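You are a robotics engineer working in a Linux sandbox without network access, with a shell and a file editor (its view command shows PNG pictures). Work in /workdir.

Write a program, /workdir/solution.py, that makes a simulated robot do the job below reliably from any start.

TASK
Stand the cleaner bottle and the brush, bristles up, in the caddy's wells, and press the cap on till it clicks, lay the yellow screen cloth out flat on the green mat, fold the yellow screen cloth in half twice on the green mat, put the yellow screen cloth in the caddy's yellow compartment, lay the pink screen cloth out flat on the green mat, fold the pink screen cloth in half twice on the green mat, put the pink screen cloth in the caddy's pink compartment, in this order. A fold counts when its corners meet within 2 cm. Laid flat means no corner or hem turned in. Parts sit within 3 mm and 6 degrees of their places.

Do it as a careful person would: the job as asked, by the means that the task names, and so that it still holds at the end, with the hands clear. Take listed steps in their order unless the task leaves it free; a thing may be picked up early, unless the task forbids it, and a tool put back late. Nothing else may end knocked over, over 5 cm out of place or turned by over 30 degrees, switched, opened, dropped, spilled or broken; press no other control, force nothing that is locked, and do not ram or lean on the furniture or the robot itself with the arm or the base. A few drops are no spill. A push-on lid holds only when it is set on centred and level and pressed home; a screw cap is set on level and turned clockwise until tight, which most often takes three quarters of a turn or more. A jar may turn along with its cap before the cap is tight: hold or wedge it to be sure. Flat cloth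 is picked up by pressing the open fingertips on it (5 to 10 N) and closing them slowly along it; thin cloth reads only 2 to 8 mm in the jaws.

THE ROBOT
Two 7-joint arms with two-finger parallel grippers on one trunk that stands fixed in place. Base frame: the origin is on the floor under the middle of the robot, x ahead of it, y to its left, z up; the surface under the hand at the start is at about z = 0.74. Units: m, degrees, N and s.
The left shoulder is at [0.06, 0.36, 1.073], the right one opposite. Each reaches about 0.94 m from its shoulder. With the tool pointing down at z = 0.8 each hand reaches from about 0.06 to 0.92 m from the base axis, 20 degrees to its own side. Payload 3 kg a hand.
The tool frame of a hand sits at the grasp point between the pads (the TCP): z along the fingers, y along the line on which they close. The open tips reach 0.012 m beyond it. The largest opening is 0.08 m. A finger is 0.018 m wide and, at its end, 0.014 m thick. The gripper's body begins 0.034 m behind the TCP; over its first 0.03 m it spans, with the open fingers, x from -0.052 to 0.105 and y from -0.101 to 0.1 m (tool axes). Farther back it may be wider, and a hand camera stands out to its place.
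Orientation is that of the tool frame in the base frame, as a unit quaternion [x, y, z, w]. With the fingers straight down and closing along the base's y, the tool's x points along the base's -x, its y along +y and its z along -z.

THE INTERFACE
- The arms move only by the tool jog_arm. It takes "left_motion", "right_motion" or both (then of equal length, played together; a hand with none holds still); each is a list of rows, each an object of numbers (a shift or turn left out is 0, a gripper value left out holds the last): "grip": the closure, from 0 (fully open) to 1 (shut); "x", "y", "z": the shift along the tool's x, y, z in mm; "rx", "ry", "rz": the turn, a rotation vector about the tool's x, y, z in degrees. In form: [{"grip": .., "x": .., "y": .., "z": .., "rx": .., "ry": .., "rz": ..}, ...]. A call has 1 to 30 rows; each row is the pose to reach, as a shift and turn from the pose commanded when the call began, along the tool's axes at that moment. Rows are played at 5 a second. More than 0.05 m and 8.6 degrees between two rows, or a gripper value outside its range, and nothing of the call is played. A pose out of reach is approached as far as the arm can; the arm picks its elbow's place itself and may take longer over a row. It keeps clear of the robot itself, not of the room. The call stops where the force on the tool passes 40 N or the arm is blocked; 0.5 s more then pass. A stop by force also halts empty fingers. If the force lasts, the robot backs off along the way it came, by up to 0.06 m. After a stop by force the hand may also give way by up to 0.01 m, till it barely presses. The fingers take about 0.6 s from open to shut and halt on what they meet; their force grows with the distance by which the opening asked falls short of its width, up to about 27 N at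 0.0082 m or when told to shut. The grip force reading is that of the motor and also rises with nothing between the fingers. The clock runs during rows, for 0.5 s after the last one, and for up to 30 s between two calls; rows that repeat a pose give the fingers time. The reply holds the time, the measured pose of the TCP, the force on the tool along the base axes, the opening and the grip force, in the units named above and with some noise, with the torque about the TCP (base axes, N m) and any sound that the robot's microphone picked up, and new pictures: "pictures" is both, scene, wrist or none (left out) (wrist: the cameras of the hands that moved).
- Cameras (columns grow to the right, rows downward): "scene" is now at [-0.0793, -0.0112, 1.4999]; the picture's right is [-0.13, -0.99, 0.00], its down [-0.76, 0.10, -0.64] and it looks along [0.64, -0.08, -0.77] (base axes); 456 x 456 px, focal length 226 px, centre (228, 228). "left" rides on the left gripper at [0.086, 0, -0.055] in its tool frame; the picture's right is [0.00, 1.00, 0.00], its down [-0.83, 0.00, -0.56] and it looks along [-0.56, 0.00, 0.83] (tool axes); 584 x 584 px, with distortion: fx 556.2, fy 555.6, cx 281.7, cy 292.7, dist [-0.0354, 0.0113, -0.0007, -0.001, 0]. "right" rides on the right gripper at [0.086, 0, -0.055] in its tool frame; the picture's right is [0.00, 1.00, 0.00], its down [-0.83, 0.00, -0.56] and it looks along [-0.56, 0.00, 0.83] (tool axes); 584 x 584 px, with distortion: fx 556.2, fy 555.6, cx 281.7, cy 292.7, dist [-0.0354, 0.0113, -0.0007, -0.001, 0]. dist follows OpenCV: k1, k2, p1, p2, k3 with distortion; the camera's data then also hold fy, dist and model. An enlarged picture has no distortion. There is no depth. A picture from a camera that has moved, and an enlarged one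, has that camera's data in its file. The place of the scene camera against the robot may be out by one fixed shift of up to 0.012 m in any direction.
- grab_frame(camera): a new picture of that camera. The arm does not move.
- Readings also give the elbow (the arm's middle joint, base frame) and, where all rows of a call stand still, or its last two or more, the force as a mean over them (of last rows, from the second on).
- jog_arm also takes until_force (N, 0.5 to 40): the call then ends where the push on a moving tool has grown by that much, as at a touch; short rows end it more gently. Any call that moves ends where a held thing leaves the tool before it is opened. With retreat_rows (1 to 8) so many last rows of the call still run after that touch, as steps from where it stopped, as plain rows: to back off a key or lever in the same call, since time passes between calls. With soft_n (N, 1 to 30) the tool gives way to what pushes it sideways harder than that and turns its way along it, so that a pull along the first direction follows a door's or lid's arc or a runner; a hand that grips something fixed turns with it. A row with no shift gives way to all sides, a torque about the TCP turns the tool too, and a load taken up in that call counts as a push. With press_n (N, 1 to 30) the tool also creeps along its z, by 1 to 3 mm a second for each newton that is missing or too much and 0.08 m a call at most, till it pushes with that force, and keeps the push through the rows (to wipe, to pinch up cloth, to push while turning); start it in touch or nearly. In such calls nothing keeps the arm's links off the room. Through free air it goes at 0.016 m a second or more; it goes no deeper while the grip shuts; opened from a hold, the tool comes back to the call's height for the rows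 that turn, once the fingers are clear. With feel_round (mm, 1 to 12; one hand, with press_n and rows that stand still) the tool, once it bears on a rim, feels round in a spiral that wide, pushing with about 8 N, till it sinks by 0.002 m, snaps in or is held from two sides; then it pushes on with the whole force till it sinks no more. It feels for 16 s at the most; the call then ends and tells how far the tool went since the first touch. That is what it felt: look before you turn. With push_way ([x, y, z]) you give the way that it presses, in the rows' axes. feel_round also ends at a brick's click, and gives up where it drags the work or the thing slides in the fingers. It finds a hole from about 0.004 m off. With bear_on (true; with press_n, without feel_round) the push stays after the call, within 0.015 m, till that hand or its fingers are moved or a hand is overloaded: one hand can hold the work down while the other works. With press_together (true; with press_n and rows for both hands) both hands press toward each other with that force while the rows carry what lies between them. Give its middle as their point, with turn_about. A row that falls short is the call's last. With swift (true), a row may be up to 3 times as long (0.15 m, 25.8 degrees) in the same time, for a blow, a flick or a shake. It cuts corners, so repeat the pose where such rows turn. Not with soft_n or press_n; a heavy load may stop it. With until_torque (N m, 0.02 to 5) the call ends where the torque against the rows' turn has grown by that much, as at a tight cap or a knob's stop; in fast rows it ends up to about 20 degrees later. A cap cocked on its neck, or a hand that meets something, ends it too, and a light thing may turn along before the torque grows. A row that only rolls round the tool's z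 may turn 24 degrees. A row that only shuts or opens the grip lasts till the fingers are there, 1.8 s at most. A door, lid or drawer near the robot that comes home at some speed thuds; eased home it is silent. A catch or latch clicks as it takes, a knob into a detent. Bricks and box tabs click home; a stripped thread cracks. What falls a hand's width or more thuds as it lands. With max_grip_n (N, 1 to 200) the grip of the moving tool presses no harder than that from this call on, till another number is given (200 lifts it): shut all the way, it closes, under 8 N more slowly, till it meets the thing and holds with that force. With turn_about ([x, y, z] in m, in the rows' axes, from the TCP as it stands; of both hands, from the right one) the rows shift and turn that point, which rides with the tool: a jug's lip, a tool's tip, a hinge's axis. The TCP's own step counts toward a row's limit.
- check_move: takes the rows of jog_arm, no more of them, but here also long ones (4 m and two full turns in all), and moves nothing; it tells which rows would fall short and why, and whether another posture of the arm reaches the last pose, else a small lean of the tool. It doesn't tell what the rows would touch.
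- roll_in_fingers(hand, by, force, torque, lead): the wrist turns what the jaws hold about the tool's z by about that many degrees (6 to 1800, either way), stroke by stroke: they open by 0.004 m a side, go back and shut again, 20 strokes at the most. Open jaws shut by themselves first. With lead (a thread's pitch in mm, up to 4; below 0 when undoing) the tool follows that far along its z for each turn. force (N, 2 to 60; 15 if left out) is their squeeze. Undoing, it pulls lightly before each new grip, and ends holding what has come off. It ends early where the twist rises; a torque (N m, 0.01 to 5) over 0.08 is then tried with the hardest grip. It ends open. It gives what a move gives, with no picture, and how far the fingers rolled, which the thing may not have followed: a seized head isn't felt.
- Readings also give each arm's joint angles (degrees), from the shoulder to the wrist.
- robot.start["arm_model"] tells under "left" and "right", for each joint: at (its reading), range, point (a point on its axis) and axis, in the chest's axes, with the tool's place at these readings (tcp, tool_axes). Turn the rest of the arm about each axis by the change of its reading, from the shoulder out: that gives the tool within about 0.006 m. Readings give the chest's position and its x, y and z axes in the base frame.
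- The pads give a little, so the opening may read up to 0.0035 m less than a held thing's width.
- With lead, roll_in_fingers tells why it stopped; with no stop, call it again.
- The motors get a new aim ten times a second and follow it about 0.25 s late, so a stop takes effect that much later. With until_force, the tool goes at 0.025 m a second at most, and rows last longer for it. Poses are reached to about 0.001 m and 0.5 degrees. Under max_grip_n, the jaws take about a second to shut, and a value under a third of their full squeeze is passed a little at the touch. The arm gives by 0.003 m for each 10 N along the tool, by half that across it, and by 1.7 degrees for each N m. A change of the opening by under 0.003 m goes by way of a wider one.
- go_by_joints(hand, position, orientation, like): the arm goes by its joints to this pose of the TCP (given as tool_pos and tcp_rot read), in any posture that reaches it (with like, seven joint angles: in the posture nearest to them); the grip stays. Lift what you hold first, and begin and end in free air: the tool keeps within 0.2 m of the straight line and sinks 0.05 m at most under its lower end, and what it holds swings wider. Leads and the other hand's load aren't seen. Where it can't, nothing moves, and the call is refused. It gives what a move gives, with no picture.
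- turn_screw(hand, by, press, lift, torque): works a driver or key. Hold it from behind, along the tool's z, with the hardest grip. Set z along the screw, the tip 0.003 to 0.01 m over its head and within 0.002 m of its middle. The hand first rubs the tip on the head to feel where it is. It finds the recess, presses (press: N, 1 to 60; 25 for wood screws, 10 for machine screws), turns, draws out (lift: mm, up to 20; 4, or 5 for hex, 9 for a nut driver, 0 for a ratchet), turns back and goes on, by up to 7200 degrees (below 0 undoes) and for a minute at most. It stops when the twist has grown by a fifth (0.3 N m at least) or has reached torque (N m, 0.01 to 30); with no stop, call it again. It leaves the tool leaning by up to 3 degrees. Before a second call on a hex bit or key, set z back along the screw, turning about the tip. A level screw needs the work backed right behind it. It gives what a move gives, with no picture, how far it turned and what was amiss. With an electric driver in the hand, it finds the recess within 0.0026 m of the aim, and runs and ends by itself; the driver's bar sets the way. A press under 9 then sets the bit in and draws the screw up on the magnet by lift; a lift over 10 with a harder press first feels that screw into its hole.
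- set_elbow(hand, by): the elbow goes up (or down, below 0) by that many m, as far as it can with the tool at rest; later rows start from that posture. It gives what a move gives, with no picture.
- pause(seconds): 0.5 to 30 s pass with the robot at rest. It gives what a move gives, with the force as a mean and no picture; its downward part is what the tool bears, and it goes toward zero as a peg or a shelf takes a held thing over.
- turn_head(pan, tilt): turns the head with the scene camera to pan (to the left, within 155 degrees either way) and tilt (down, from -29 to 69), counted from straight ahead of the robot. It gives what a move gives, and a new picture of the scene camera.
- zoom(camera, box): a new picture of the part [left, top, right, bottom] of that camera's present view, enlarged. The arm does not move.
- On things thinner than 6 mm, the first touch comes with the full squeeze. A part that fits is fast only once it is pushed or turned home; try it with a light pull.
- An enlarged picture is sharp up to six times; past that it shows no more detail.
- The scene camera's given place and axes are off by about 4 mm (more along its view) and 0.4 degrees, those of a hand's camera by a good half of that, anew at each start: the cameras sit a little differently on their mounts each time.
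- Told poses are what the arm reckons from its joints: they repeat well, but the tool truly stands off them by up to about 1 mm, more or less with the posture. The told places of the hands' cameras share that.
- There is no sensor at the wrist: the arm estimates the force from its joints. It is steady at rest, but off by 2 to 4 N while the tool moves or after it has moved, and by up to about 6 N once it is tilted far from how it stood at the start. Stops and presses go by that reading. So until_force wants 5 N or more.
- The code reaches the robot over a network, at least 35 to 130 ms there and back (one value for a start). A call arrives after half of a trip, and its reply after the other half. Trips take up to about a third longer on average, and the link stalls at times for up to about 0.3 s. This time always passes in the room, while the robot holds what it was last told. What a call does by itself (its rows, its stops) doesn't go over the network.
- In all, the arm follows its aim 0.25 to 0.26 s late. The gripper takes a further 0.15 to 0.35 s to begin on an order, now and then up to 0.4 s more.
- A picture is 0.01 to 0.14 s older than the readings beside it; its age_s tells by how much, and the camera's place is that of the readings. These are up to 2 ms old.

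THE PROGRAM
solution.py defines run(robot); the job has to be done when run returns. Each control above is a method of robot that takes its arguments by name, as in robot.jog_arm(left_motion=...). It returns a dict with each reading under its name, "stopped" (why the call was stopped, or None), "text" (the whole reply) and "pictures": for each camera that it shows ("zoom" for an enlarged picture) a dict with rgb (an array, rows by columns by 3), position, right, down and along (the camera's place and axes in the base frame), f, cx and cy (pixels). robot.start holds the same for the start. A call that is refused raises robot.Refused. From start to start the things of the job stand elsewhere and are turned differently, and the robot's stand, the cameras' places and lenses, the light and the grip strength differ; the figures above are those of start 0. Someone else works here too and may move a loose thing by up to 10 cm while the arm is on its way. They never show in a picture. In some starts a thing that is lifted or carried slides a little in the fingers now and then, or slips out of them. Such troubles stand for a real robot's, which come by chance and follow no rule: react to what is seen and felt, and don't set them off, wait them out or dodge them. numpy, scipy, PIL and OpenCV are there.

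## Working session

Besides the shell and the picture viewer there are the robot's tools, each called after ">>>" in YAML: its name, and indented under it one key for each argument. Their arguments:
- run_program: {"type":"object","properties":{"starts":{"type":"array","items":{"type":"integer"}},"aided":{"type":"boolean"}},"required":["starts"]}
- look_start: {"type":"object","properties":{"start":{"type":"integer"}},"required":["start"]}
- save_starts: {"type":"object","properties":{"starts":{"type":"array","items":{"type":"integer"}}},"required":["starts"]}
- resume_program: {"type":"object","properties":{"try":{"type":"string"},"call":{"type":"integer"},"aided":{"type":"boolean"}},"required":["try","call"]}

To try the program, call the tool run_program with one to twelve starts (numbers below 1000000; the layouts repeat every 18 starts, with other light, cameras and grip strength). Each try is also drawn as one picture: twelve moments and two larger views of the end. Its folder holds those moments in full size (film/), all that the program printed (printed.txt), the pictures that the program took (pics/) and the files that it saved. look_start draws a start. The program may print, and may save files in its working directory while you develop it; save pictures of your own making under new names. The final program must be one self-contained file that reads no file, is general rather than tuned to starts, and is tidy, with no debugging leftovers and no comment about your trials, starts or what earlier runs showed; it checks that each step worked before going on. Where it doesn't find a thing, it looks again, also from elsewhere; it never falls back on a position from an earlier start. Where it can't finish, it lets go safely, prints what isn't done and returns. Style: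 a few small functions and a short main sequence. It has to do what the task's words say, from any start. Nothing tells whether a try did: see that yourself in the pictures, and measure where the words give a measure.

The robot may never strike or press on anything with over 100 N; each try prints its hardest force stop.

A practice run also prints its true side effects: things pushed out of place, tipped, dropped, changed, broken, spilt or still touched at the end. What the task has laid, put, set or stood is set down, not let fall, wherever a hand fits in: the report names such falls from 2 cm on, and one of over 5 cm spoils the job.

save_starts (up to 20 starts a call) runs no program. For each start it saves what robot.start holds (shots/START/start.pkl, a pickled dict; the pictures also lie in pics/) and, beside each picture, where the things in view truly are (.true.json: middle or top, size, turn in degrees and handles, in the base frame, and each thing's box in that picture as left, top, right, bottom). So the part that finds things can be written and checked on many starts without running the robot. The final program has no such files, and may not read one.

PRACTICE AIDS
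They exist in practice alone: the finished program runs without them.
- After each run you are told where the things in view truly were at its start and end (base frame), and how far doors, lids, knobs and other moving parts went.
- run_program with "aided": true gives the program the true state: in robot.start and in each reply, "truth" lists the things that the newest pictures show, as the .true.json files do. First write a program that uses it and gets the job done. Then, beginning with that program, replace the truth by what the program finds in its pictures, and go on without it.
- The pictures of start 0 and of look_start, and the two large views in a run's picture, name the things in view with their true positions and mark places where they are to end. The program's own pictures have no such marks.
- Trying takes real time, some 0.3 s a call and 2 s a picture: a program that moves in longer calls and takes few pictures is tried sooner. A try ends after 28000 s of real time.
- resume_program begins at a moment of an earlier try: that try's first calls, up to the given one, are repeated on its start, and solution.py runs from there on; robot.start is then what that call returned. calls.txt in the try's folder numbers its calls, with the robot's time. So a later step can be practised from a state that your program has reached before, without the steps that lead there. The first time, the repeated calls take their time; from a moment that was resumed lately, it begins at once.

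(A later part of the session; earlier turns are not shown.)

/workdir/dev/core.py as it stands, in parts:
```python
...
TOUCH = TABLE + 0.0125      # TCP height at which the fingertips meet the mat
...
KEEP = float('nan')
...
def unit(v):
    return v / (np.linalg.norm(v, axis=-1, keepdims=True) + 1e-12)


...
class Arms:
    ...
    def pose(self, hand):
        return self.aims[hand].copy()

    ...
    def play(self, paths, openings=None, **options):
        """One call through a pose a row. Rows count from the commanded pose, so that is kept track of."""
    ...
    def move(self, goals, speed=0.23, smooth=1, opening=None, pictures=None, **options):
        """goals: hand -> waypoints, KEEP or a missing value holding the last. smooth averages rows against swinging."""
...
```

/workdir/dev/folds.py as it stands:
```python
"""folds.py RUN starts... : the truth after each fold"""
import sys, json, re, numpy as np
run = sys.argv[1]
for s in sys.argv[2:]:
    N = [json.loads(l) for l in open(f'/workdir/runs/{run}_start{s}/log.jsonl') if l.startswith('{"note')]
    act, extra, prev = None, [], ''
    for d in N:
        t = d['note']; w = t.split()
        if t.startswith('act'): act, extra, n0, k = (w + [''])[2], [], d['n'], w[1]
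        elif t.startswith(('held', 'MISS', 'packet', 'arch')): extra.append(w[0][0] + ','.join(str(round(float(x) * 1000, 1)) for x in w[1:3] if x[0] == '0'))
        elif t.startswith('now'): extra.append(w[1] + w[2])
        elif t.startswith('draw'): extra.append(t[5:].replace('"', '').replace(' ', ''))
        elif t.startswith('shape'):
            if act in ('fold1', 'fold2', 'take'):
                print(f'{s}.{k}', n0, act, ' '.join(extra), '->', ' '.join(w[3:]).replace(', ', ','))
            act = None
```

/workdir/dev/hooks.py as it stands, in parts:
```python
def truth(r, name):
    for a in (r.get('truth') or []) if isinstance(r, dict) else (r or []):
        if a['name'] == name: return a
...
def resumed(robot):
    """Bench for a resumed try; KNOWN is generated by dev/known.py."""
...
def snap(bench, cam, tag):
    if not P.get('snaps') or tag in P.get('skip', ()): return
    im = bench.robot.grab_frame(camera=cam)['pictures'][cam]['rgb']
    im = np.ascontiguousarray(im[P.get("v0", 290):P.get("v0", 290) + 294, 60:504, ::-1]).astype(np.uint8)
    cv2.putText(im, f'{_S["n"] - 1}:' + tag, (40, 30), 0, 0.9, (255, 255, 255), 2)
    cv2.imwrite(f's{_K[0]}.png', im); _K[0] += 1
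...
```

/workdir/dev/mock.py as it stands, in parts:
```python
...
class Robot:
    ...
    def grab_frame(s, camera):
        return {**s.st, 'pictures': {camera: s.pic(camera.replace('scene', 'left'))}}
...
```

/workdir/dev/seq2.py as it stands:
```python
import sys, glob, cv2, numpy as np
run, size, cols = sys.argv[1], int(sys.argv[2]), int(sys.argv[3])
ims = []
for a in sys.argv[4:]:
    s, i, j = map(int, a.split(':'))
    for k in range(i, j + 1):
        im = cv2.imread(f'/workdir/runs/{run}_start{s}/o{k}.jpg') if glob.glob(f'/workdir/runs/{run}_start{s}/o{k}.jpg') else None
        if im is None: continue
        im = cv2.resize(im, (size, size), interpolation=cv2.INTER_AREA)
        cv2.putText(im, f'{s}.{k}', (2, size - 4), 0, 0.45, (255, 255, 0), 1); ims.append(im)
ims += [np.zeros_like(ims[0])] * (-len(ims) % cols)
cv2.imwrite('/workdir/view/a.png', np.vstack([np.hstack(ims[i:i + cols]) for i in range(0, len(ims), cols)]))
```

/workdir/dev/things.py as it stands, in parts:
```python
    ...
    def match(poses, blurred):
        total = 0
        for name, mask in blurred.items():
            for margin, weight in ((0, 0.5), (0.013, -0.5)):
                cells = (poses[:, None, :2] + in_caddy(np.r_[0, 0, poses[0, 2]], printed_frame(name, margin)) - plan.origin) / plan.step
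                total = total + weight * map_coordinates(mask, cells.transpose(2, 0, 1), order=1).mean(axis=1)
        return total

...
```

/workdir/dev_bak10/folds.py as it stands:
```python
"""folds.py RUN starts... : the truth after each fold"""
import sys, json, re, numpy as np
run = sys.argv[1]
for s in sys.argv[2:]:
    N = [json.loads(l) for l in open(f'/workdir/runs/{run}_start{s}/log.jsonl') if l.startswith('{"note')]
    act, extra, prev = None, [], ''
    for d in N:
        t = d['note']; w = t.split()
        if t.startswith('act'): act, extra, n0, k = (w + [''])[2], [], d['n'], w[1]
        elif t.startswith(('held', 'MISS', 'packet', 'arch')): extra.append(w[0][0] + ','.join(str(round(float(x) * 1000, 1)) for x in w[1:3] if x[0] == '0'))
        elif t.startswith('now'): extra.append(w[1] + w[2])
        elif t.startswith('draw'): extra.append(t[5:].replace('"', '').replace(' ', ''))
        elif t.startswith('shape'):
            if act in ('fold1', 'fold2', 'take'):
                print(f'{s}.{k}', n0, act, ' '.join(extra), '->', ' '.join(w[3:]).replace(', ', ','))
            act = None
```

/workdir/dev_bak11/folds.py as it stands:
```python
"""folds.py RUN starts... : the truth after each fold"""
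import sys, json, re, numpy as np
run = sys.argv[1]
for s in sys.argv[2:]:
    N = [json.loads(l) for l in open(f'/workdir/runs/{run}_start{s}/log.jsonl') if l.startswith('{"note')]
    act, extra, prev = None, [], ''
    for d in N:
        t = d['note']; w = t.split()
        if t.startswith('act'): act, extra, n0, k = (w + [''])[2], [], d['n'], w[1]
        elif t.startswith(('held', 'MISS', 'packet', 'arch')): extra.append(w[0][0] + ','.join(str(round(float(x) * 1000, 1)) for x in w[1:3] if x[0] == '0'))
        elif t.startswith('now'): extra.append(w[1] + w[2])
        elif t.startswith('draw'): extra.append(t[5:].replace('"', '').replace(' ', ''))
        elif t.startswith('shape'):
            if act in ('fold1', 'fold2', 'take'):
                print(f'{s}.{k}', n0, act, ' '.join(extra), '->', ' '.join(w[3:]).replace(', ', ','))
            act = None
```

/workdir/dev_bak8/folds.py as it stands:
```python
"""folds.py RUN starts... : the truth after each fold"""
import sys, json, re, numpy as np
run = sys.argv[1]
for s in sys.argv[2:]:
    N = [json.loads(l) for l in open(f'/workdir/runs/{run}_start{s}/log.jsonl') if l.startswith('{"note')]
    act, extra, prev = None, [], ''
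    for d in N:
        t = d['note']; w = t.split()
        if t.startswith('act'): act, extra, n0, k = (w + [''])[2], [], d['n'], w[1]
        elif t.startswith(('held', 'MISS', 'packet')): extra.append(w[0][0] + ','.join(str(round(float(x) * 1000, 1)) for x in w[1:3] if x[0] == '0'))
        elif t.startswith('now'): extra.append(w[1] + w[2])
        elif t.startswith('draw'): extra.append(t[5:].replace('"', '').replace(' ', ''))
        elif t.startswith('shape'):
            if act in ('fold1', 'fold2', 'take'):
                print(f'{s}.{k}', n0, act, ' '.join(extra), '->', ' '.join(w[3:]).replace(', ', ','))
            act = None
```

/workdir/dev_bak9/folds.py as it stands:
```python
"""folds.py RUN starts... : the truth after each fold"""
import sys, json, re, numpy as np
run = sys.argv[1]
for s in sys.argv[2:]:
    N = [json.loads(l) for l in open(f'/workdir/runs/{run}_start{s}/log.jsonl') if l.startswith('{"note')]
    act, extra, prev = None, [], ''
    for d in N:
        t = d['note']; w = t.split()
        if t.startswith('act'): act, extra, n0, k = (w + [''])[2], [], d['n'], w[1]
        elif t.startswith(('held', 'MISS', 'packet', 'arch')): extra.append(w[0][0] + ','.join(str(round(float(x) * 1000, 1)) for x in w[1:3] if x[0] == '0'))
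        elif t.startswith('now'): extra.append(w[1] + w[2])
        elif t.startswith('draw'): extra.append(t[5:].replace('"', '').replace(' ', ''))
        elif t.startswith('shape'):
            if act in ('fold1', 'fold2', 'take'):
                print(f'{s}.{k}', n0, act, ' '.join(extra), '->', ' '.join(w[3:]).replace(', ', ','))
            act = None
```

```bash
cd /workdir; cat > dev/zs.py <<'EOF'
import sys, json, re, glob, numpy as np
run = sys.argv[1]
for d in sorted(glob.glob(f'/workdir/runs/{run}_start*')):
    if sys.argv[2:] and d.split('start')[-1] not in sys.argv[2:]: continue
    out = []; cur = None
    for l in open(d + '/log.jsonl'):
        j = json.loads(l)
        if 'note' not in j: continue
        t = j['note']; w = t.split()
        if w[0] == 'seen':
            try: K = np.array(eval(t[t.index('[['):t.index(']]') + 2]))
            except Exception: cur = None; continue
            cur = (w[1] + w[2][0], float(w[4][1:]), ((K[:, 2] - 0.741) * 1000).round().astype(int))
        if w[0] == 'act' and cur and len(w) > 2:
            if cur[1] > 0.8 or w[2] in ('fold2', 'take') or sys.argv[2:]: out.append(f"{cur[0]}({','.join(map(str, cur[2]))}){w[2]}")
    print(d[-3:], ' '.join(out))
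EOF
python3 dev/zs.py 085 | fold -w 230; python3 dev/zs.py 085 108 122 | fold -w 230
```

```text
108 4y(0,0,0,0)fold1 5y(0,0,2,0)fold2 6y(2,3,0,0)take 12p(0,11,2,5)turn81 13p(0,9,5,6)h0.8F 23p(1,13,0,19)c1.8F 24p(0,10,0,19)c2.5F 25p(0,9,0,18)c2.0F 26p(0,9,0,18)turn92 27p(0,9,0,18)c1.7F 28p(0,9,0,19)turn-89 29p(0,9,0,19)c2.3F 
30p(0,9,0,19)turn92 31p(0,10,0,18)c1.4F 32p(0,9,0,19)drag 36p(15,12,0,0)turn-91 38p(0,11,0,14)c2.1F 39p(0,8,0,15)c2.1F 40p(0,8,0,15)turn91 41p(0,10,0,15)c1.0F
109 8y(0,0,0,0)turn177 10y(0,0,0,0)fold1 16y(0,12,0,0)turn91 17y(0,12,0,0)h1.0F 18y(0,12,0,0)fold1 19y(1,14,1,0)fold2 20y(4,17,0,0)take 27p(0,0,0,0)fold1 28p(1,0,0,3)fold2 29p(0,1,2,6)take
110 14y(5,0,0,0)fold1 15y(6,1,0,0)fold2 16y(0,3,2,0)take 21p(0,0,1,4)fold1 26p(0,0,0,0)fold1 27p(0,2,2,0)fold2 28p(0,2,2,0)fold2 29p(1,0,3,2)take
113 5y(0,0,10,2)c2.0N 6y(0,0,1,2)c2.5F 7y(0,0,0,0)turn-91 8y(0,0,0,0)fold1 9y(2,2,0,0)fold2 10y(4,0,1,2)take 16p(0,0,2,0)turn177 18p(0,0,3,0)fold1 19p(0,1,5,0)fold2 20p(3,4,0,1)take
115 
118 5y(0,10,0,0)fold1 6y(2,13,0,0)fold2 7y(3,0,1,1)take
120 4y(2,0,0,0)h0.8F 5y(0,0,0,0)c1.9F 6y(0,0,0,0)c1.8F 7y(0,0,0,0)fold1 8y(0,2,3,2)fold2 9y(1,4,0,0)take 20p(0,0,0,0)c1.5F 21p(0,0,0,0)turn176 23p(0,1,0,0)c1.8F 24p(0,2,0,0)fold1 25p(0,3,6,4)fold2 26p(4,6,1,0)take
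121 6y(0,0,5,1)turn-168 7y(0,0,6,2)h0.8F 8y(0,0,1,4)turn-99 10y(0,0,8,2)c1.3F 11y(0,0,5,2)c2.0N 12y(0,4,4,0)c2.4F 13y(0,6,0,3)c2.0N 14y(0,6,4,0)drag 24y(0,0,0,0)c1.1F 25y(1,0,0,0)turn177 27y(0,0,0,0)c2.5F 29y(0,0,0,0)turn-92
122 6y(6,0,0,0)fold1 7y(0,2,1,0)fold2 8y(1,3,0,0)take 15p(3,31,0,0)turn-91 17p(2,2,0,0)turn93 19p(0,21,0,0)c1.8F 20p(0,21,0,0)fold1 21p(1,22,1,0)fold2 22p(0,26,5,0)take
123 6y(0,0,0,13)fold1 7y(2,0,0,15)fold2 8y(4,2,1,0)take 13p(0,0,0,0)c2.6F 14p(0,1,0,0)fold1 15p(1,0,0,1)fold2 16p(4,1,0,0)take
124 8y(0,0,0,0)fold1 9y(0,1,1,0)fold2 10y(2,3,0,0)take 24p(0,0,0,0)fold1 25p(0,0,1,1)fold2 26p(0,1,1,1)fold2 27p(0,0,1,1)fold2 38p(0,0,0,0)fold1 39p(1,3,2,0)fold2
125 9y(0,0,4,0)c1.8F 10y(0,0,5,0)fold1 11y(0,1,5,2)fold2 12y(1,4,8,0)take 18p(3,2,0,0)fold1 19p(0,3,1,0)fold2 20p(2,0,4,4)take
108 0p(31,0,13,13)aside 1y(0,0,0,12)drag 2y(6,1,0,5)h0.1N 3y(0,4,0,0)h0.8F 4y(0,0,0,0)fold1 5y(0,0,2,0)fold2 6y(2,3,0,0)take 7y(5,8,4,4)stowed 8p(31,0,13,13)drag 9p(0,32,20,1)x0.1 10p(0,0,7,0)h0.2F 11p(4,0,7,0)h0.2F 12p(0,11,2,5)t
urn81 13p(0,9,5,6)h0.8F 14p(0,0,1,2)x0.2 15p(11,13,4,2)h0.4F 16p(11,9,1,8)x0.1 17p(4,0,9,5)drag 18p(0,13,0,0)x0.1 19p(9,21,0,2)drag 20p(0,13,17,17)x0.1 21p(0,13,18,8)x0.1 22p(0,13,0,15)h1.0F 23p(1,13,0,19)c1.8F 24p(0,10,0,19)c2.5F
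 25p(0,9,0,18)c2.0F 26p(0,9,0,18)turn92 27p(0,9,0,18)c1.7F 28p(0,9,0,19)turn-89 29p(0,9,0,19)c2.3F 30p(0,9,0,19)turn92 31p(0,10,0,18)c1.4F 32p(0,9,0,19)drag 33p(12,16,0,5)x0.2 34p(6,0,0,20)h0.2F 35p(7,11,0,13)h0.6N 36p(15,12,0,0)t
urn-91 37p(0,12,0,0)h0.8F 38p(0,11,0,14)c2.1F 39p(0,8,0,15)c2.1F 40p(0,8,0,15)turn91 41p(0,10,0,15)c1.0F
122 0p(28,0,13,0)aside 1y(0,0,0,12)drag 2y(9,0,0,0)drag 3y(6,3,14,7)h0.3F 4y(17,2,8,4)h0.1N 5y(9,9,17,0)c1.0F 6y(6,0,0,0)fold1 7y(0,2,1,0)fold2 8y(1,3,0,0)take 9y(5,8,4,4)stowed 10p(28,0,13,0)drag 11p(0,3,0,0)x0.2 12p(6,7,4,10)dra
g 13p(56,11,4,6)h0.5N 14p(25,1,0,0)h0.7F 15p(3,31,0,0)turn-91 16p(2,36,0,0)c1.3F 17p(2,2,0,0)turn93 18p(2,2,0,0)c2.3F 19p(0,21,0,0)c1.8F 20p(0,21,0,0)fold1 21p(1,22,1,0)fold2 22p(0,26,5,0)take 23p(4,29,9,7)stowed
```

```bash
cd /workdir; cat dev/trans.py; python3 dev/trans.py 071 075 085 | cut -c1-250
```

```text
import sys, json, re, glob, numpy as np, collections
T=collections.defaultdict(list)
for run in sys.argv[1:]:
  for d in glob.glob(f'/workdir/runs/{run}_start*'):
    L=[json.loads(l) for l in open(d+'/log.jsonl')]
    seq=[]
    for x in L:
        t=x.get('note','')
        if t.startswith('seen'): w=t.split(); seq.append(dict(name=w[2],a=float(re.search(r' a(\d\.\d+)',t).group(1)),act='',miss=False,t=float(w[-1])))
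        elif t.startswith('act') and seq: seq[-1]['act']=(t.split()+[''])[2]
        elif t.startswith(('MISS','LOST')) and seq: seq[-1]['miss']=True
    first=min([i for i,s in enumerate(seq) if s['name']=='yellow']+[99])
    for i,s in enumerate(seq[:-1]):
        if i<=first or not re.match(r'drag|x\d|h\d|c\d',s['act']) or s['a']>0.6 or seq[i+1]['name']!=s['name']: continue
        k=s['act'] if s['act'][0] in 'dx' else s['act'][0]+('<.25' if float(s['act'][1:4])<0.25 else '<.45' if float(s['act'][1:4])<0.45 else '<.75' if float(s['act'][1:4])<0.75 else '+')
        if k=='drag': k+= '-after-'+seq[i-1]['act'][:1]
        n=next((j-i for j in range(i+1,len(seq)) if seq[j]['a']>0.7 or seq[j]['name']!=s['name']),None)
        T[k].append((s['a'],seq[i+1]['a'],s['miss'],n if n else len(seq)-i+3,seq[i+1]['t']-s['t']))
for k in sorted(T):
    v=np.array(T[k],float); print(k.ljust(14),len(v),'a %.2f -> %.2f'%(v[:,0].mean(),v[:,1].mean()),'p>.6 %.2f'%(v[:,1]>0.6).mean(),'miss %.2f'%v[:,2].mean(),'steps %.1f'%v[:,3].mean(),'secs %.0f'%v[:,4].mean())
c+             28 a 0.50 -> 0.79 p>.6 0.71 miss 0.07 steps 1.6 secs 32
c<.25          1 a 0.32 -> 0.57 p>.6 0.00 miss 0.00 steps 5.0 secs 35
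c<.45          5 a 0.44 -> 0.52 p>.6 0.20 miss 0.40 steps 2.6 secs 29
c<.75          6 a 0.41 -> 0.54 p>.6 0.33 miss 0.17 steps 3.5 secs 31
drag-after-    2 a 0.26 -> 0.20 p>.6 0.00 miss 0.00 steps 7.5 secs 28
drag-after-c   1 a 0.28 -> 0.47 p>.6 0.00 miss 0.00 steps 8.0 secs 28
drag-after-d   47 a 0.28 -> 0.33 p>.6 0.00 miss 0.11 steps 6.9 secs 27
drag-after-h   11 a 0.35 -> 0.32 p>.6 0.00 miss 0.09 steps 6.7 secs 27
drag-after-s   23 a 0.26 -> 0.36 p>.6 0.00 miss 0.00 steps 5.8 secs 29
drag-after-x   18 a 0.37 -> 0.33 p>.6 0.00 miss 0.06 steps 7.0 secs 28
h+             14 a 0.46 -> 0.65 p>.6 0.50 miss 0.21 steps 3.3 secs 32
h<.25          24 a 0.37 -> 0.46 p>.6 0.08 miss 0.17 steps 4.2 secs 34
h<.45          37 a 0.37 -> 0.47 p>.6 0.24 miss 0.08 steps 4.8 secs 39
h<.75          35 a 0.47 -> 0.67 p>.6 0.63 miss 0.11 steps 2.9 secs 34
x0.1           27 a 0.34 -> 0.40 p>.6 0.07 miss 0.11 steps 6.5 secs 35
x0.2           38 a 0.38 -> 0.43 p>.6 0.08 miss 0.18 steps 4.5 secs 33
```

```bash
cd /workdir; cat > dev/trans2.py <<'EOF'
import sys, json, re, glob, numpy as np, collections
MATS = {0:.657,1:.557,2:.657,3:.607,4:.607,5:.707,6:.657,7:.507,8:.657,9:.607,10:.607,11:.607,12:.657,13:.707,14:.557,15:.657,16:.607,17:.557}
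T=collections.defaultdict(list)
for run in sys.argv[1:]:
  for d in glob.glob(f'/workdir/runs/{run}_start*'):
    st=int(d.split('start')[1])
    L=[json.loads(l) for l in open(d+'/log.jsonl') if l.startswith('{"note')]
    seq=[]
    for x in L:
        t=x.get('note','')
        if t.startswith('seen'): w=t.split(); seq.append(dict(i=w[1],name=w[2],a=float(re.search(r' a(\d\.\d+)',t).group(1)),m=int(re.search(r' m(\d+)',t).group(1)),act='',miss=False,t=float(w[-1])))
        elif t.startswith('act') and seq: seq[-1]['act']=(t.split()+[''])[2]
        elif t.startswith(('MISS','LOST')) and seq: seq[-1]['miss']=True
    for i,s in enumerate(seq[:-1]):
        if not re.match(r'turn|h\d|c\d',s['act']) or s['a']<0.55 or seq[i+1]['name']!=s['name']: continue
        k=('turn' if s['act'][0]=='t' else s['act'][0]+s['act'][-1]+('t' if seq[i-1]['act'][:1]=='t' else ''))+(' <.75' if s['a']<0.75 else ' <.9' if s['a']<0.9 else ' >.9')
        n=next((j-i for j in range(i+1,len(seq)) if seq[j]['act']=='fold1' or seq[j]['name']!=s['name']),None)
        T[k].append(f"{st}.{s['i']}[{MATS[st%18]*100-25:.0f}]{s['a']*100:.0f}>{seq[i+1]['a']*100:.0f}/{seq[i+1]['m']}{'!' if s['miss'] else ''}:{n}")
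for k in sorted(T): print(k, len(T[k]), ' '.join(T[k]))
EOF
python3 dev/trans2.py 071 075 085 | fold -w 230
```

```text
cF <.75 8 88.4[36]63>100/6:1 95.4[46]57>100/6:1 102.10[41]64>66/17:5 106.16[36]73>89/22:None 107.12[31]62>63/9:2 123.5[41]56>101/4:1 110.20[41]58>99/4:1 110.24[41]58>60/44:2
cF <.9 18 93.6[36]76>96/14:2 92.17[41]84>99/4:1 86.17[31]78>66/55:None 91.13[31]76>85/8:5 91.16[31]81>99/6:2 98.6[41]76>100/4:1 98.14[41]78>99/5:1 99.5[36]80>84/19:6 99.6[36]84>85/19:5 96.16[41]80>89/16:3 103.21[46]83>89/22:None 1
23.13[41]85>99/5:1 113.6[46]86>94/9:2 121.10[46]87>81/10:None 121.12[46]81>81/5:None 121.24[46]86>92/15:None 121.27[46]82>80/10:None 125.8[31]78>99/8:2
cF >.9 28 93.7[36]96>100/5:1 93.18[36]98>99/12:None 87.5[41]93>95/15:3 86.5[31]98>100/4:1 84.8[41]90>99/4:1 90.4[41]95>97/22:3 89.5[31]97>99/5:1 91.17[31]99>101/5:1 105.4[41]92>101/4:1 102.12[41]101>99/10:3 96.4[41]99>96/12:3 106.
19[36]97>96/7:None 97.22[26]96>97/7:1 101.16[36]95>100/4:1 107.6[31]96>97/5:1 107.23[31]97>99/5:1 103.24[46]97>97/7:None 120.5[41]98>98/6:2 120.6[41]98>100/6:1 120.20[41]93>92/15:4 120.23[41]90>99/5:1 122.19[31]98>101/6:1 108.23[4
1]97>100/14:None 108.24[41]100>97/13:None 108.25[41]97>98/12:None 108.38[41]99>96/16:None 108.39[41]96>96/16:None 125.9[31]99>102/3:1
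cFt <.75 13 93.17[36]71>98/12:None 92.6[41]71>98/7:1 99.10[36]68>100/8:1 100.5[36]74>100/5:1 103.11[46]73>99/7:1 103.23[46]70>97/7:None 113.17[46]70>99/8:1 124.37[36]61>100/8:1 122.16[31]70>85/5:4 109.15[31]57>99/10:3 109.26[31]68
>98/7:1 110.13[41]69>101/6:1 125.17[31]59>99/7:1
cFt <.9 11 85.7[46]81>100/8:1 87.7[41]83>100/4:1 86.16[31]76>78/33!:None 102.14[41]79>101/5:1 96.15[41]80>80/14!:4 106.6[36]75>98/8:1 101.6[36]78>100/4:1 124.23[36]75>98/7:1 122.18[31]76>98/5:2 108.31[41]87>94/16:None 109.9[31]80>
101/5:1
cFt >.9 4 96.6[41]94>99/8:1 106.21[36]95>98/5:None 108.27[41]95>98/12:None 108.29[41]93>100/13:None
cN <.75 12 87.4[41]73>93/8:4 86.18[31]66>90/15:None 99.19[36]61>99/10:1 107.13[31]63>99/4:1 103.19[46]70>83/13:None 120.16[41]68>76/18:8 118.4[36]59>97/5:1 123.12[41]67>85/8:2 124.21[36]65>76/20:3 121.23[46]68>86/21:None 109.7[31]
70>99/19:3 110.25[41]60>101/5:1
cN <.9 11 92.14[41]82>88/16!:4 105.3[41]84>92/7:2 96.3[41]82>99/7:4 104.4[31]75>101/4:1 97.21[26]85>96/9:2 103.20[46]83>83/11:None 120.17[41]76>75/19!:7 113.5[46]83>86/9:3 121.11[46]81>81/13:None 121.13[46]81>85/8:None 121.28[46]8
0>92/18:None
cNt <.75 4 91.15[31]69>81/4:3 103.9[46]68>73/37!:3 120.22[41]70>90/15:2 125.7[31]63>78/34:3
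cNt <.9 5 92.16[41]78>84/27:2 84.7[41]80>90/18:2 90.6[41]85>99/8:1 106.18[36]81>97/10:None 103.26[46]81>81/7:None
hF <.75 11 93.15[36]67>88/26:None 92.4[41]55>69/27:3 102.22[41]68>66/32!:None 96.13[41]69>91/19:6 104.16[31]62>97/10:1 120.13[41]57>58/104!:11 120.14[41]58>58/111!:10 120.15[41]58>68/45:9 124.16[36]56>39/33:8 122.14[31]61>85/51:6 
110.11[41]57>75/59:3
hF >.9 1 120.4[41]91>98/8:3
hFt <.75 3 91.10[31]55>90/16:8 103.7[46]64>84/24:5 124.20[36]66>65/23:4
hFt <.9 5 96.18[41]88>101/6:1 108.13[41]88>36/51!:None 108.37[41]77>99/16:None 121.7[46]85>96/17:None 109.17[31]88>97/9:1
hN <.75 6 102.11[41]66>101/18:4 106.14[36]58>64/28:None 106.15[36]64>73/25:None 107.22[31]63>97/5:2 120.3[41]71>91/20:4 109.13[31]58>62/71:5
hNt <.75 4 91.12[31]65>76/19:6 99.8[36]73>83/17:3 121.26[46]70>82/25:None 121.32[46]58>58/45:None
hNt <.9 2 121.9[46]75>87/16:None 121.30[46]77>60/49:None
turn <.75 11 92.5[41]69>71/23:2 91.9[31]59>55/22:9 100.13[36]55>51/39:2 103.10[46]73>73/25:2 124.19[36]69>66/57:5 124.36[36]68>61/32:2 121.31[46]60>58/50:None 109.14[31]62>57/48:4 109.25[31]69>68/20:2 125.6[31]61>63/45:4 125.16[31
]63>59/76:2
turn <.9 22 93.16[36]88>71/19:None 85.6[46]83>81/33:2 92.15[41]88>78/21:3 90.19[41]80>60/20:None 91.14[31]85>69/30:4 99.7[36]85>73/25:4 99.9[36]83>68/18:2 100.4[36]81>74/23:2 96.17[41]89>88/14:2 106.5[36]86>75/34:2 106.17[36]89>81
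/10:None 101.5[36]86>78/18:2 103.6[46]75>64/51:6 103.8[46]84>68/25:4 103.22[46]89>70/36:None 120.18[41]75>52/27:6 113.16[46]87>70/21:2 124.22[36]76>75/36:2 122.15[31]85>70/26:5 122.17[31]85>76/23:3 108.36[41]81>77/37:None 110.12[4
1]75>69/52:2
turn >.9 25 87.6[41]95>83/25:2 86.15[31]94>76/28:None 86.19[31]90>78/37:None 84.6[41]91>80/30:3 90.5[41]97>85/30:2 91.11[31]90>65/32:7 102.13[41]99>79/9:2 96.5[41]96>94/16:2 96.14[41]91>80/14:5 106.20[36]96>95/6:None 106.22[36]98>
78/15:None 103.25[46]97>81/14:None 120.21[41]92>70/31:3 113.7[46]94>97/6:1 108.12[41]91>88/18:None 108.26[41]98>95/14:None 108.28[41]98>93/12:None 108.30[41]100>87/18:None 108.40[41]96>85/27:None 121.6[46]93>85/18:None 121.8[46]96
>75/28:None 121.25[46]92>70/31:None 121.29[46]92>77/27:None 109.8[31]99>80/30:2 109.16[31]99>88/21:2
```

```bash
cd /workdir; python3 - <<'EOF'
import sys, json, re, glob, numpy as np
out=[]
for d in sorted(glob.glob('/workdir/runs/0[3-8]*_start*')):
    try: L=[json.loads(l) for l in open(d+'/log.jsonl') if l.startswith('{"note')]
    except Exception: continue
    if int(d.split('/')[-1][:3]) not in (39,68,70,71,75,85): continue
    for j in L:
        t=j['note']; w=t.split()
        if w[0]=='seen':
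            try: K=np.array(eval(t[t.index('[['):t.index(']]')+2])); a=float(w[4][1:]); tm=float(w[-1])
            except Exception: continue
            z=((K[:,2]-0.741)*1000).round().astype(int)
            if a>0.94 and z.max()>=11: out.append((tm,d.split('/')[-1],j['n'],w[1],w[4],w[5],z.tolist(),K[z.argmax(),:2].tolist()))
for o in sorted(out)[:30]: print(o)
EOF
cat dev/known.py; cat dev/var.sh
```

```text
(173.0, '075_start96', 68, '4', 'a0.99', 'm7', [11, 0, 0, 1], [0.723, -0.094])
(220.0, '085_start123', 85, '6', 'a1.01', 'm4', [0, 0, 0, 13], [0.418, 0.266])
(224.0, '071_start92', 94, '7', 'a0.98', 'm7', [0, 0, 0, 16], [0.44, 0.164])
(302.0, '070_start75', 122, '10', 'a0.99', 'm11', [0, 12, 0, 0], [0.673, 0.216])
(303.0, '070_start72', 113, '8', 'a0.99', 'm8', [0, 0, 0, 12], [0.739, -0.131])
(407.0, '070_start81', 159, '13', 'a0.98', 'm21', [2, 22, 0, 1], [0.412, 0.141])
(417.0, '068_start66', 164, '12', 'a0.96', 'm25', [0, 3, 1, 12], [0.429, 0.215])
(435.0, '070_start78', 185, '13', 'a1.00', 'm8', [0, 11, 0, 4], [0.743, 0.182])
(439.0, '068_start66', 173, '13', 'a0.96', 'm26', [0, 3, 2, 11], [0.424, 0.212])
(442.0, '070_start81', 172, '14', 'a0.99', 'm19', [2, 22, 0, 1], [0.396, 0.158])
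(451.0, '039_start43', 192, '16', 'a0.95', 'm22', [0, 15, 0, 0], [0.654, 0.23])
(509.0, '068_start66', 197, '15', 'a0.97', 'm27', [0, 0, 1, 12], [0.438, 0.207])
(524.0, '075_start98', 208, '15', 'a0.99', 'm5', [3, 11, 0, 4], [0.422, 0.144])
(529.0, '068_start62', 208, '17', 'a0.98', 'm7', [0, 13, 8, 3], [0.429, 0.13])
(530.0, '068_start66', 206, '16', 'a0.95', 'm28', [0, 0, 1, 12], [0.44, 0.207])
(536.0, '085_start109', 204, '16', 'a0.99', 'm10', [0, 12, 0, 0], [0.38, 0.246])
(549.0, '068_start62', 217, '18', 'a0.96', 'm4', [0, 11, 7, 2], [0.427, 0.133])
(555.0, '068_start63', 237, '17', 'a0.99', 'm7', [0, 13, 0, 0], [0.645, -0.128])
(579.0, '068_start63', 248, '18', 'a0.99', 'm5', [0, 12, 0, 0], [0.646, -0.132])
(582.0, '085_start109', 221, '18', 'a0.97', 'm9', [0, 12, 0, 0], [0.418, -0.055])
(598.0, '068_start66', 230, '18', 'a0.98', 'm28', [0, 0, 1, 12], [0.439, 0.209])
(604.0, '070_start81', 230, '20', 'a0.96', 'm25', [0, 22, 7, 1], [0.419, -0.068])
(620.0, '068_start66', 239, '19', 'a0.96', 'm26', [0, 0, 1, 12], [0.442, 0.208])
(624.0, '085_start122', 242, '19', 'a0.98', 'm5', [0, 21, 0, 0], [0.372, -0.071])
(661.0, '085_start122', 255, '20', 'a1.01', 'm6', [0, 21, 0, 0], [0.397, -0.071])
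(717.0, '068_start66', 273, '22', 'a0.96', 'm27', [0, 7, 3, 17], [0.69, 0.215])
(718.0, '085_start108', 276, '23', 'a0.97', 'm16', [1, 13, 0, 19], [0.471, 0.114])
(735.0, '068_start66', 282, '23', 'a0.95', 'm29', [1, 6, 0, 15], [0.697, 0.216])
(752.0, '085_start108', 287, '24', 'a1.00', 'm14', [0, 10, 0, 19], [0.433, 0.135])
(786.0, '070_start75', 333, '26', 'a1.01', 'm4', [2, 11, 0, 0], [0.658, 0.231])
"""known.py run:start:call[:tag] ... -> dev/known_gen.py"""
import sys, json, re
out = []
for i, a in enumerate(sys.argv[1:]):
    run, s, call = a.split(':')[:3]
    L = [json.loads(l) for l in open(f'/workdir/runs/{run}_start{s}/log.jsonl')]
    total = len([l for l in open(f'/workdir/runs/{run}_start{s}/calls.txt') if re.match(r'\s*\d', l)])
    R = [d for d in L if 'reply' in d]
    n = total if call == 'end' else int(call)
    r = R[n - (total - len(R)) - 1]['reply']
    errors = eval([d['note'] for d in L if d.get('note', '').startswith('errors')][0][7:])
    cad = [d['note'] for d in L if d.get('note', '').startswith('caddy')]
    if cad: caddy = eval(cad[0][6:])
    else:
        t = [t for d in R for t in d['reply'].get('truth', []) if t['name'] == 'cleaning caddy'][0]; caddy = t['centre'][:2] + [t['yaw']]
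    out.append(dict(start=int(s), tag=i, key=r['left_tool_pos'] + r['right_tool_pos'] + [r['time'] * 0.01], errors=errors, caddy=caddy))
    print(f'runs/{run}_start{s}', n, r['time'])
open('/workdir/dev/known_gen.py', 'w').write('\nKNOWN = ' + repr(out) + '\n')
#!/bin/bash
# var.sh "dict(...)" experiment.py
cd /workdir/dev; echo "
VAR = $1" > var_gen.py; ./mk2.sh known_gen.py var_gen.py $2
```

```bash
cd /workdir; cp -r dev dev_bak12; cat > dev/h19.py <<'EOF'

P = dict(cap=9999, snaps=1, skip=())
def zs(bench, tag):
    bench.move({'left': [(KEEP, KEEP, TOUCH + 0.07)]})
    snap(bench, 'left', tag)
    t = truth(bench.robot.last_truth, 'yellow screen cloth')
    print(tag, [(round(k[0] * 1000), round(k[1] * 1000), round(k[2] * 1000 - 741)) for k in t['own_corners']])
    return np.array(t['own_corners'])

def run(robot):
    robot, bench, start, tag = resumed(robot)
    bench.robot.grab_frame(camera='left')
    K = np.array(truth(bench.robot.last_truth, 'yellow screen cloth')['own_corners'])
    print(K)
    k = K[:, 2].argmax()
    def frame(K):
        c = K[(k + 1) % 4, :2] + K[(k - 1) % 4, :2] - K[(k + 2) % 4, :2]
        out = unit(c - K[:, :2].mean(0))
        return K[k, :2] + out * 0.005, out
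    c, out = frame(K)
    P['v0'] = 200
    bench.move({'left': [(*(c - out * 0.04), TOUCH + 0.07, -90, 0, 0)]}, opening=0.001)
    K = zs(bench, 'before')
    bench.move({'left': [(*(c - out * 0.04), TOUCH + 0.003), (*(c + out * 0.002), TOUCH + 0.003), (*(c + out * 0.002), TOUCH + 0.02)]}, speed=0.05)
    K = zs(bench, 'stroke3')
    c, out = frame(K)
    bench.move({'left': [(*(c - out * 0.04), TOUCH + 0.02), (*(c - out * 0.04), TOUCH + 0.003), (*(c - out * 0.008), TOUCH + 0.003)]}, speed=0.05)
    bench.play({'left': [bench.pose('left')] * 10}, press_n=10)
    K = zs(bench, 'dab10')
    bench.move({'left': [(*(c - out * 0.04), TOUCH + 0.02), (*(c - out * 0.04), TOUCH + 0.003), (*(c - out * 0.008), TOUCH + 0.003)]}, speed=0.05)
    bench.play({'left': [bench.pose('left')] * 30}, press_n=20)
    K = zs(bench, 'dab20 6s')
    bench.move({'left': [(*(c - out * 0.04), TOUCH + 0.02), (*(c - out * 0.04), TOUCH + 0.001), (*(c + out * 0.01), TOUCH + 0.001)]}, speed=0.05)
    K = zs(bench, 'stroke1')
    bench.robot.pause(seconds=3)
    K = zs(bench, 'later')
EOF
python3 dev/known.py 071:92:94 && bash dev/var.sh "dict()" h19.py
```

```text
runs/071_start92 94 223.5
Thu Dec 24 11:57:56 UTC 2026
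```

>>> resume_program:
  try: "runs/071_start92"
  call: 94
  aided: true

```text
start 92: the program ran to its end; ended at 252 s after 21 calls; force stops 1, the hardest at 40 N; side effects: none; picture: runs/086_start92/film.png
truly, at the start (base frame, m): cleaning caddy middle [0.675, -0.334, 0.758], turned -80.0 degrees; screen cleaner bottle middle [0.626, -0.342, 0.803], turned -80.0 degrees; dusting brush middle [0.714, -0.266, 0.791], turned -80.0 degrees; bottle cap middle [0.521, -0.295, 0.76], turned 100.0 degrees; yellow screen cloth middle [0.539, 0.258, 0.758], its own corners [[0.479, 0.188, 0.741], [0.527, 0.264, 0.741], [0.584, 0.358, 0.741], [0.621, 0.285, 0.753]], 21% lying open; green mat top [0.657, -0.175, 0.74], turned -90.0 degrees; caddy's yellow compartment top [0.575, -0.324, 0.744], turned -80.0 degrees; pink screen cloth middle [0.824, 0.206, 0.759], its own corners [[0.733, 0.167, 0.765], [0.771, 0.276, 0.741], [0.799, 0.341, 0.743], [0.884, 0.149, 0.741]], 35% lying open; caddy's pink compartment top [0.766, -0.29, 0.744], turned -80.0 degrees; orange t-shirt middle [0.62, -0.647, 0.793], its own corners (two of the hem, then the upper outer ends) [[0.741, -0.626, 0.795], [0.737, -0.691, 0.79], [0.65, -0.718, 0.791], [0.655, -0.575, 0.793]], the middle of its top edge [0.746, -0.647, 0.789], 28% lying open; folded orange t-shirt middle [0.63, -0.653, 0.771], turned -89.0 degrees; folded orange t-shirt middle [0.638, -0.648, 0.75], turned -91.0 degrees
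truly, at the end (base frame, m): cleaning caddy middle [0.676, -0.334, 0.758], turned -80.0 degrees; screen cleaner bottle middle [0.615, -0.444, 0.803], turned -79.0 degrees; dusting brush middle [0.722, -0.424, 0.791], turned -10.0 degrees; bottle cap middle [0.615, -0.444, 0.853], turned 150.0 degrees; yellow screen cloth middle [0.523, 0.064, 0.741], its own corners [[0.679, 0.205, 0.741], [0.665, -0.087, 0.741], [0.376, -0.079, 0.728], [0.383, 0.217, 0.748]], 99% lying open; green mat top [0.657, -0.175, 0.74], turned -90.0 degrees; caddy's yellow compartment top [0.575, -0.324, 0.744], turned -80.0 degrees; pink screen cloth middle [0.858, 0.327, 0.76], its own corners [[0.787, 0.276, 0.753], [0.836, 0.399, 0.743], [0.816, 0.385, 0.741], [0.842, 0.27, 0.741]], 21% lying open; caddy's pink compartment top [0.766, -0.29, 0.744], turned -80.0 degrees; orange t-shirt middle [0.62, -0.647, 0.793], its own corners (two of the hem, then the upper outer ends) [[0.741, -0.626, 0.795], [0.737, -0.691, 0.79], [0.65, -0.718, 0.791], [0.655, -0.575, 0.793]], the middle of its top edge [0.746, -0.647, 0.789], 28% lying open; folded orange t-shirt middle [0.63, -0.653, 0.771], turned -89.0 degrees; folded orange t-shirt middle [0.638, -0.648, 0.75], turned -91.0 degrees
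[[ 0.723  0.157  0.741]
 [ 0.71  -0.135  0.741]
 [ 0.417 -0.126  0.741]
 [ 0.44   0.164  0.757]]
before [(723, 157, 0), (710, -135, 0), (417, -126, 0), (440, 164, 16)]
stroke3 [(723, 158, 0), (710, -133, 0), (417, -126, 0), (431, 170, 10)]
dab10 [(721, 161, 0), (706, -130, 0), (412, -122, 0), (426, 174, 10)]
dab20 6s [(711, 172, 0), (697, -119, 0), (403, -112, 0), (416, 184, 10)]
stroke1 [(679, 205, 0), (665, -87, 0), (375, -79, -13), (383, 217, 7)]
later [(679, 205, 0), (665, -87, 0), (376, -79, -13), (383, 217, 7)]
```

```bash
cd /workdir; python3 dev/folds.py 085 124 109 110| cut -c1-200; grep -n '"note": "LOST' runs/085_start1*/log.jsonl | cut -c1-150; python3 dev/seq2.py 085 260 5 124:25:31 124:14:16
```

```text
124.8 156 fold1 h2.5,2.5 hang296 set299 -> 0.51 [5,6,291,294,295,298] [148,301,152,298] 5
124.9 173 fold2 h5.6,4.9 hang14 set14 -> 0.28 [2,3,5,9,11,13] [157,153,151,154] 8
124.10 193 take shut14 p5.2 -> 0.27 [2,6,6,11,12,17] [173,168,173,168] 5
124.24 334 fold1 h2.5,2.5 hang297 set301 -> 0.52 [6,12,284,289,295,301] [148,295,151,304] 9
124.25 349 fold2 M2.9 -> 0.51 [6,11,285,291,296,301] [145,285,150,306] 9
124.26 357 fold2 M3.2 -> 0.52 [5,10,286,291,296,301] [143,284,152,307] 9
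124.27 365 fold2 h4.0,3.8 hang36 set36 -> 0.28 [8,11,22,29,30,36] [148,153,150,169] 13
124.38 482 fold1 h2.5,2.5 hang298 set299 -> 0.52 [2,9,289,290,298,299] [149,292,149,300] 7
109.10 136 fold1 h2.6,2.6 hang303 -> 0.32 [7,47,198,204,231,238] [175,268,149,280] 79
109.18 221 fold1 h2.6,2.6 hang301 set303 -> 0.53 [10,21,278,288,293,303] [152,295,149,305] 7
109.19 239 fold2 h5.4,4.2 hang31 set22 -> 0.27 [6,11,15,20,20,23] [155,152,150,156] 7
109.20 259 take shut22 p5.1 -> 0.27 [7,10,11,22,23,25] [178,168,162,169] 9
109.27 326 fold1 h2.6,2.7 hang296 set300 -> 0.52 [4,5,295,296,298,299] [149,296,149,300] 5
109.28 344 fold2 h5.9,4.5 hang21 set10 -> 0.27 [3,5,6,7,9,10] [150,150,149,153] 3
109.29 364 take shut10 p4.8 -> 0.27 [3,8,8,14,14,20] [146,167,180,171] 28
110.14 175 fold1 h2.7,2.7 hang296 set300 -> 0.53 [6,7,291,294,298,300] [150,299,149,302] 5
110.15 190 fold2 h5.1,4.4 hang31 set13 -> 0.27 [2,4,5,10,12,14] [151,151,149,153] 3
110.16 210 take shut14 p4.8 -> 0.27 [4,7,8,8,10,11] [180,168,148,171] 10
110.21 257 fold1 h2.7,2.7 hang295 set297 -> 0.51 [10,24,293,296,296,300] [150,290,145,302] 12
110.26 306 fold1 h2.4,2.7 hang299 set299 -> 0.52 [4,4,293,296,297,299] [148,298,147,299] 3
110.27 322 fold2 M2.4 -> 0.51 [2,4,295,295,298,298] [149,292,142,301] 8
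110.28 330 fold2 h5.1,3.7 hang17 set11 -> 0.27 [2,4,4,7,9,10] [152,150,147,153] 3
110.29 350 take shut10 p4.8 -> 0.27 [2,7,7,9,9,11] [148,168,156,168] 9
runs/085_start108/log.jsonl:249:{"note": "LOST 0.0 0.0021", "n": 168}
runs/085_start109/log.jsonl:207:{"note": "LOST 0.0026 0.0026", "n": 143}
runs/085_start115/log.jsonl:108:{"note": "LOST 0.0 0.0046", "n": 72}
runs/085_start118/log.jsonl:270:{"note": "LOST 0.0 0.0024", "n": 188}
runs/085_start124/log.jsonl:161:{"note": "LOST 0.0049 0.0", "n": 107}
```

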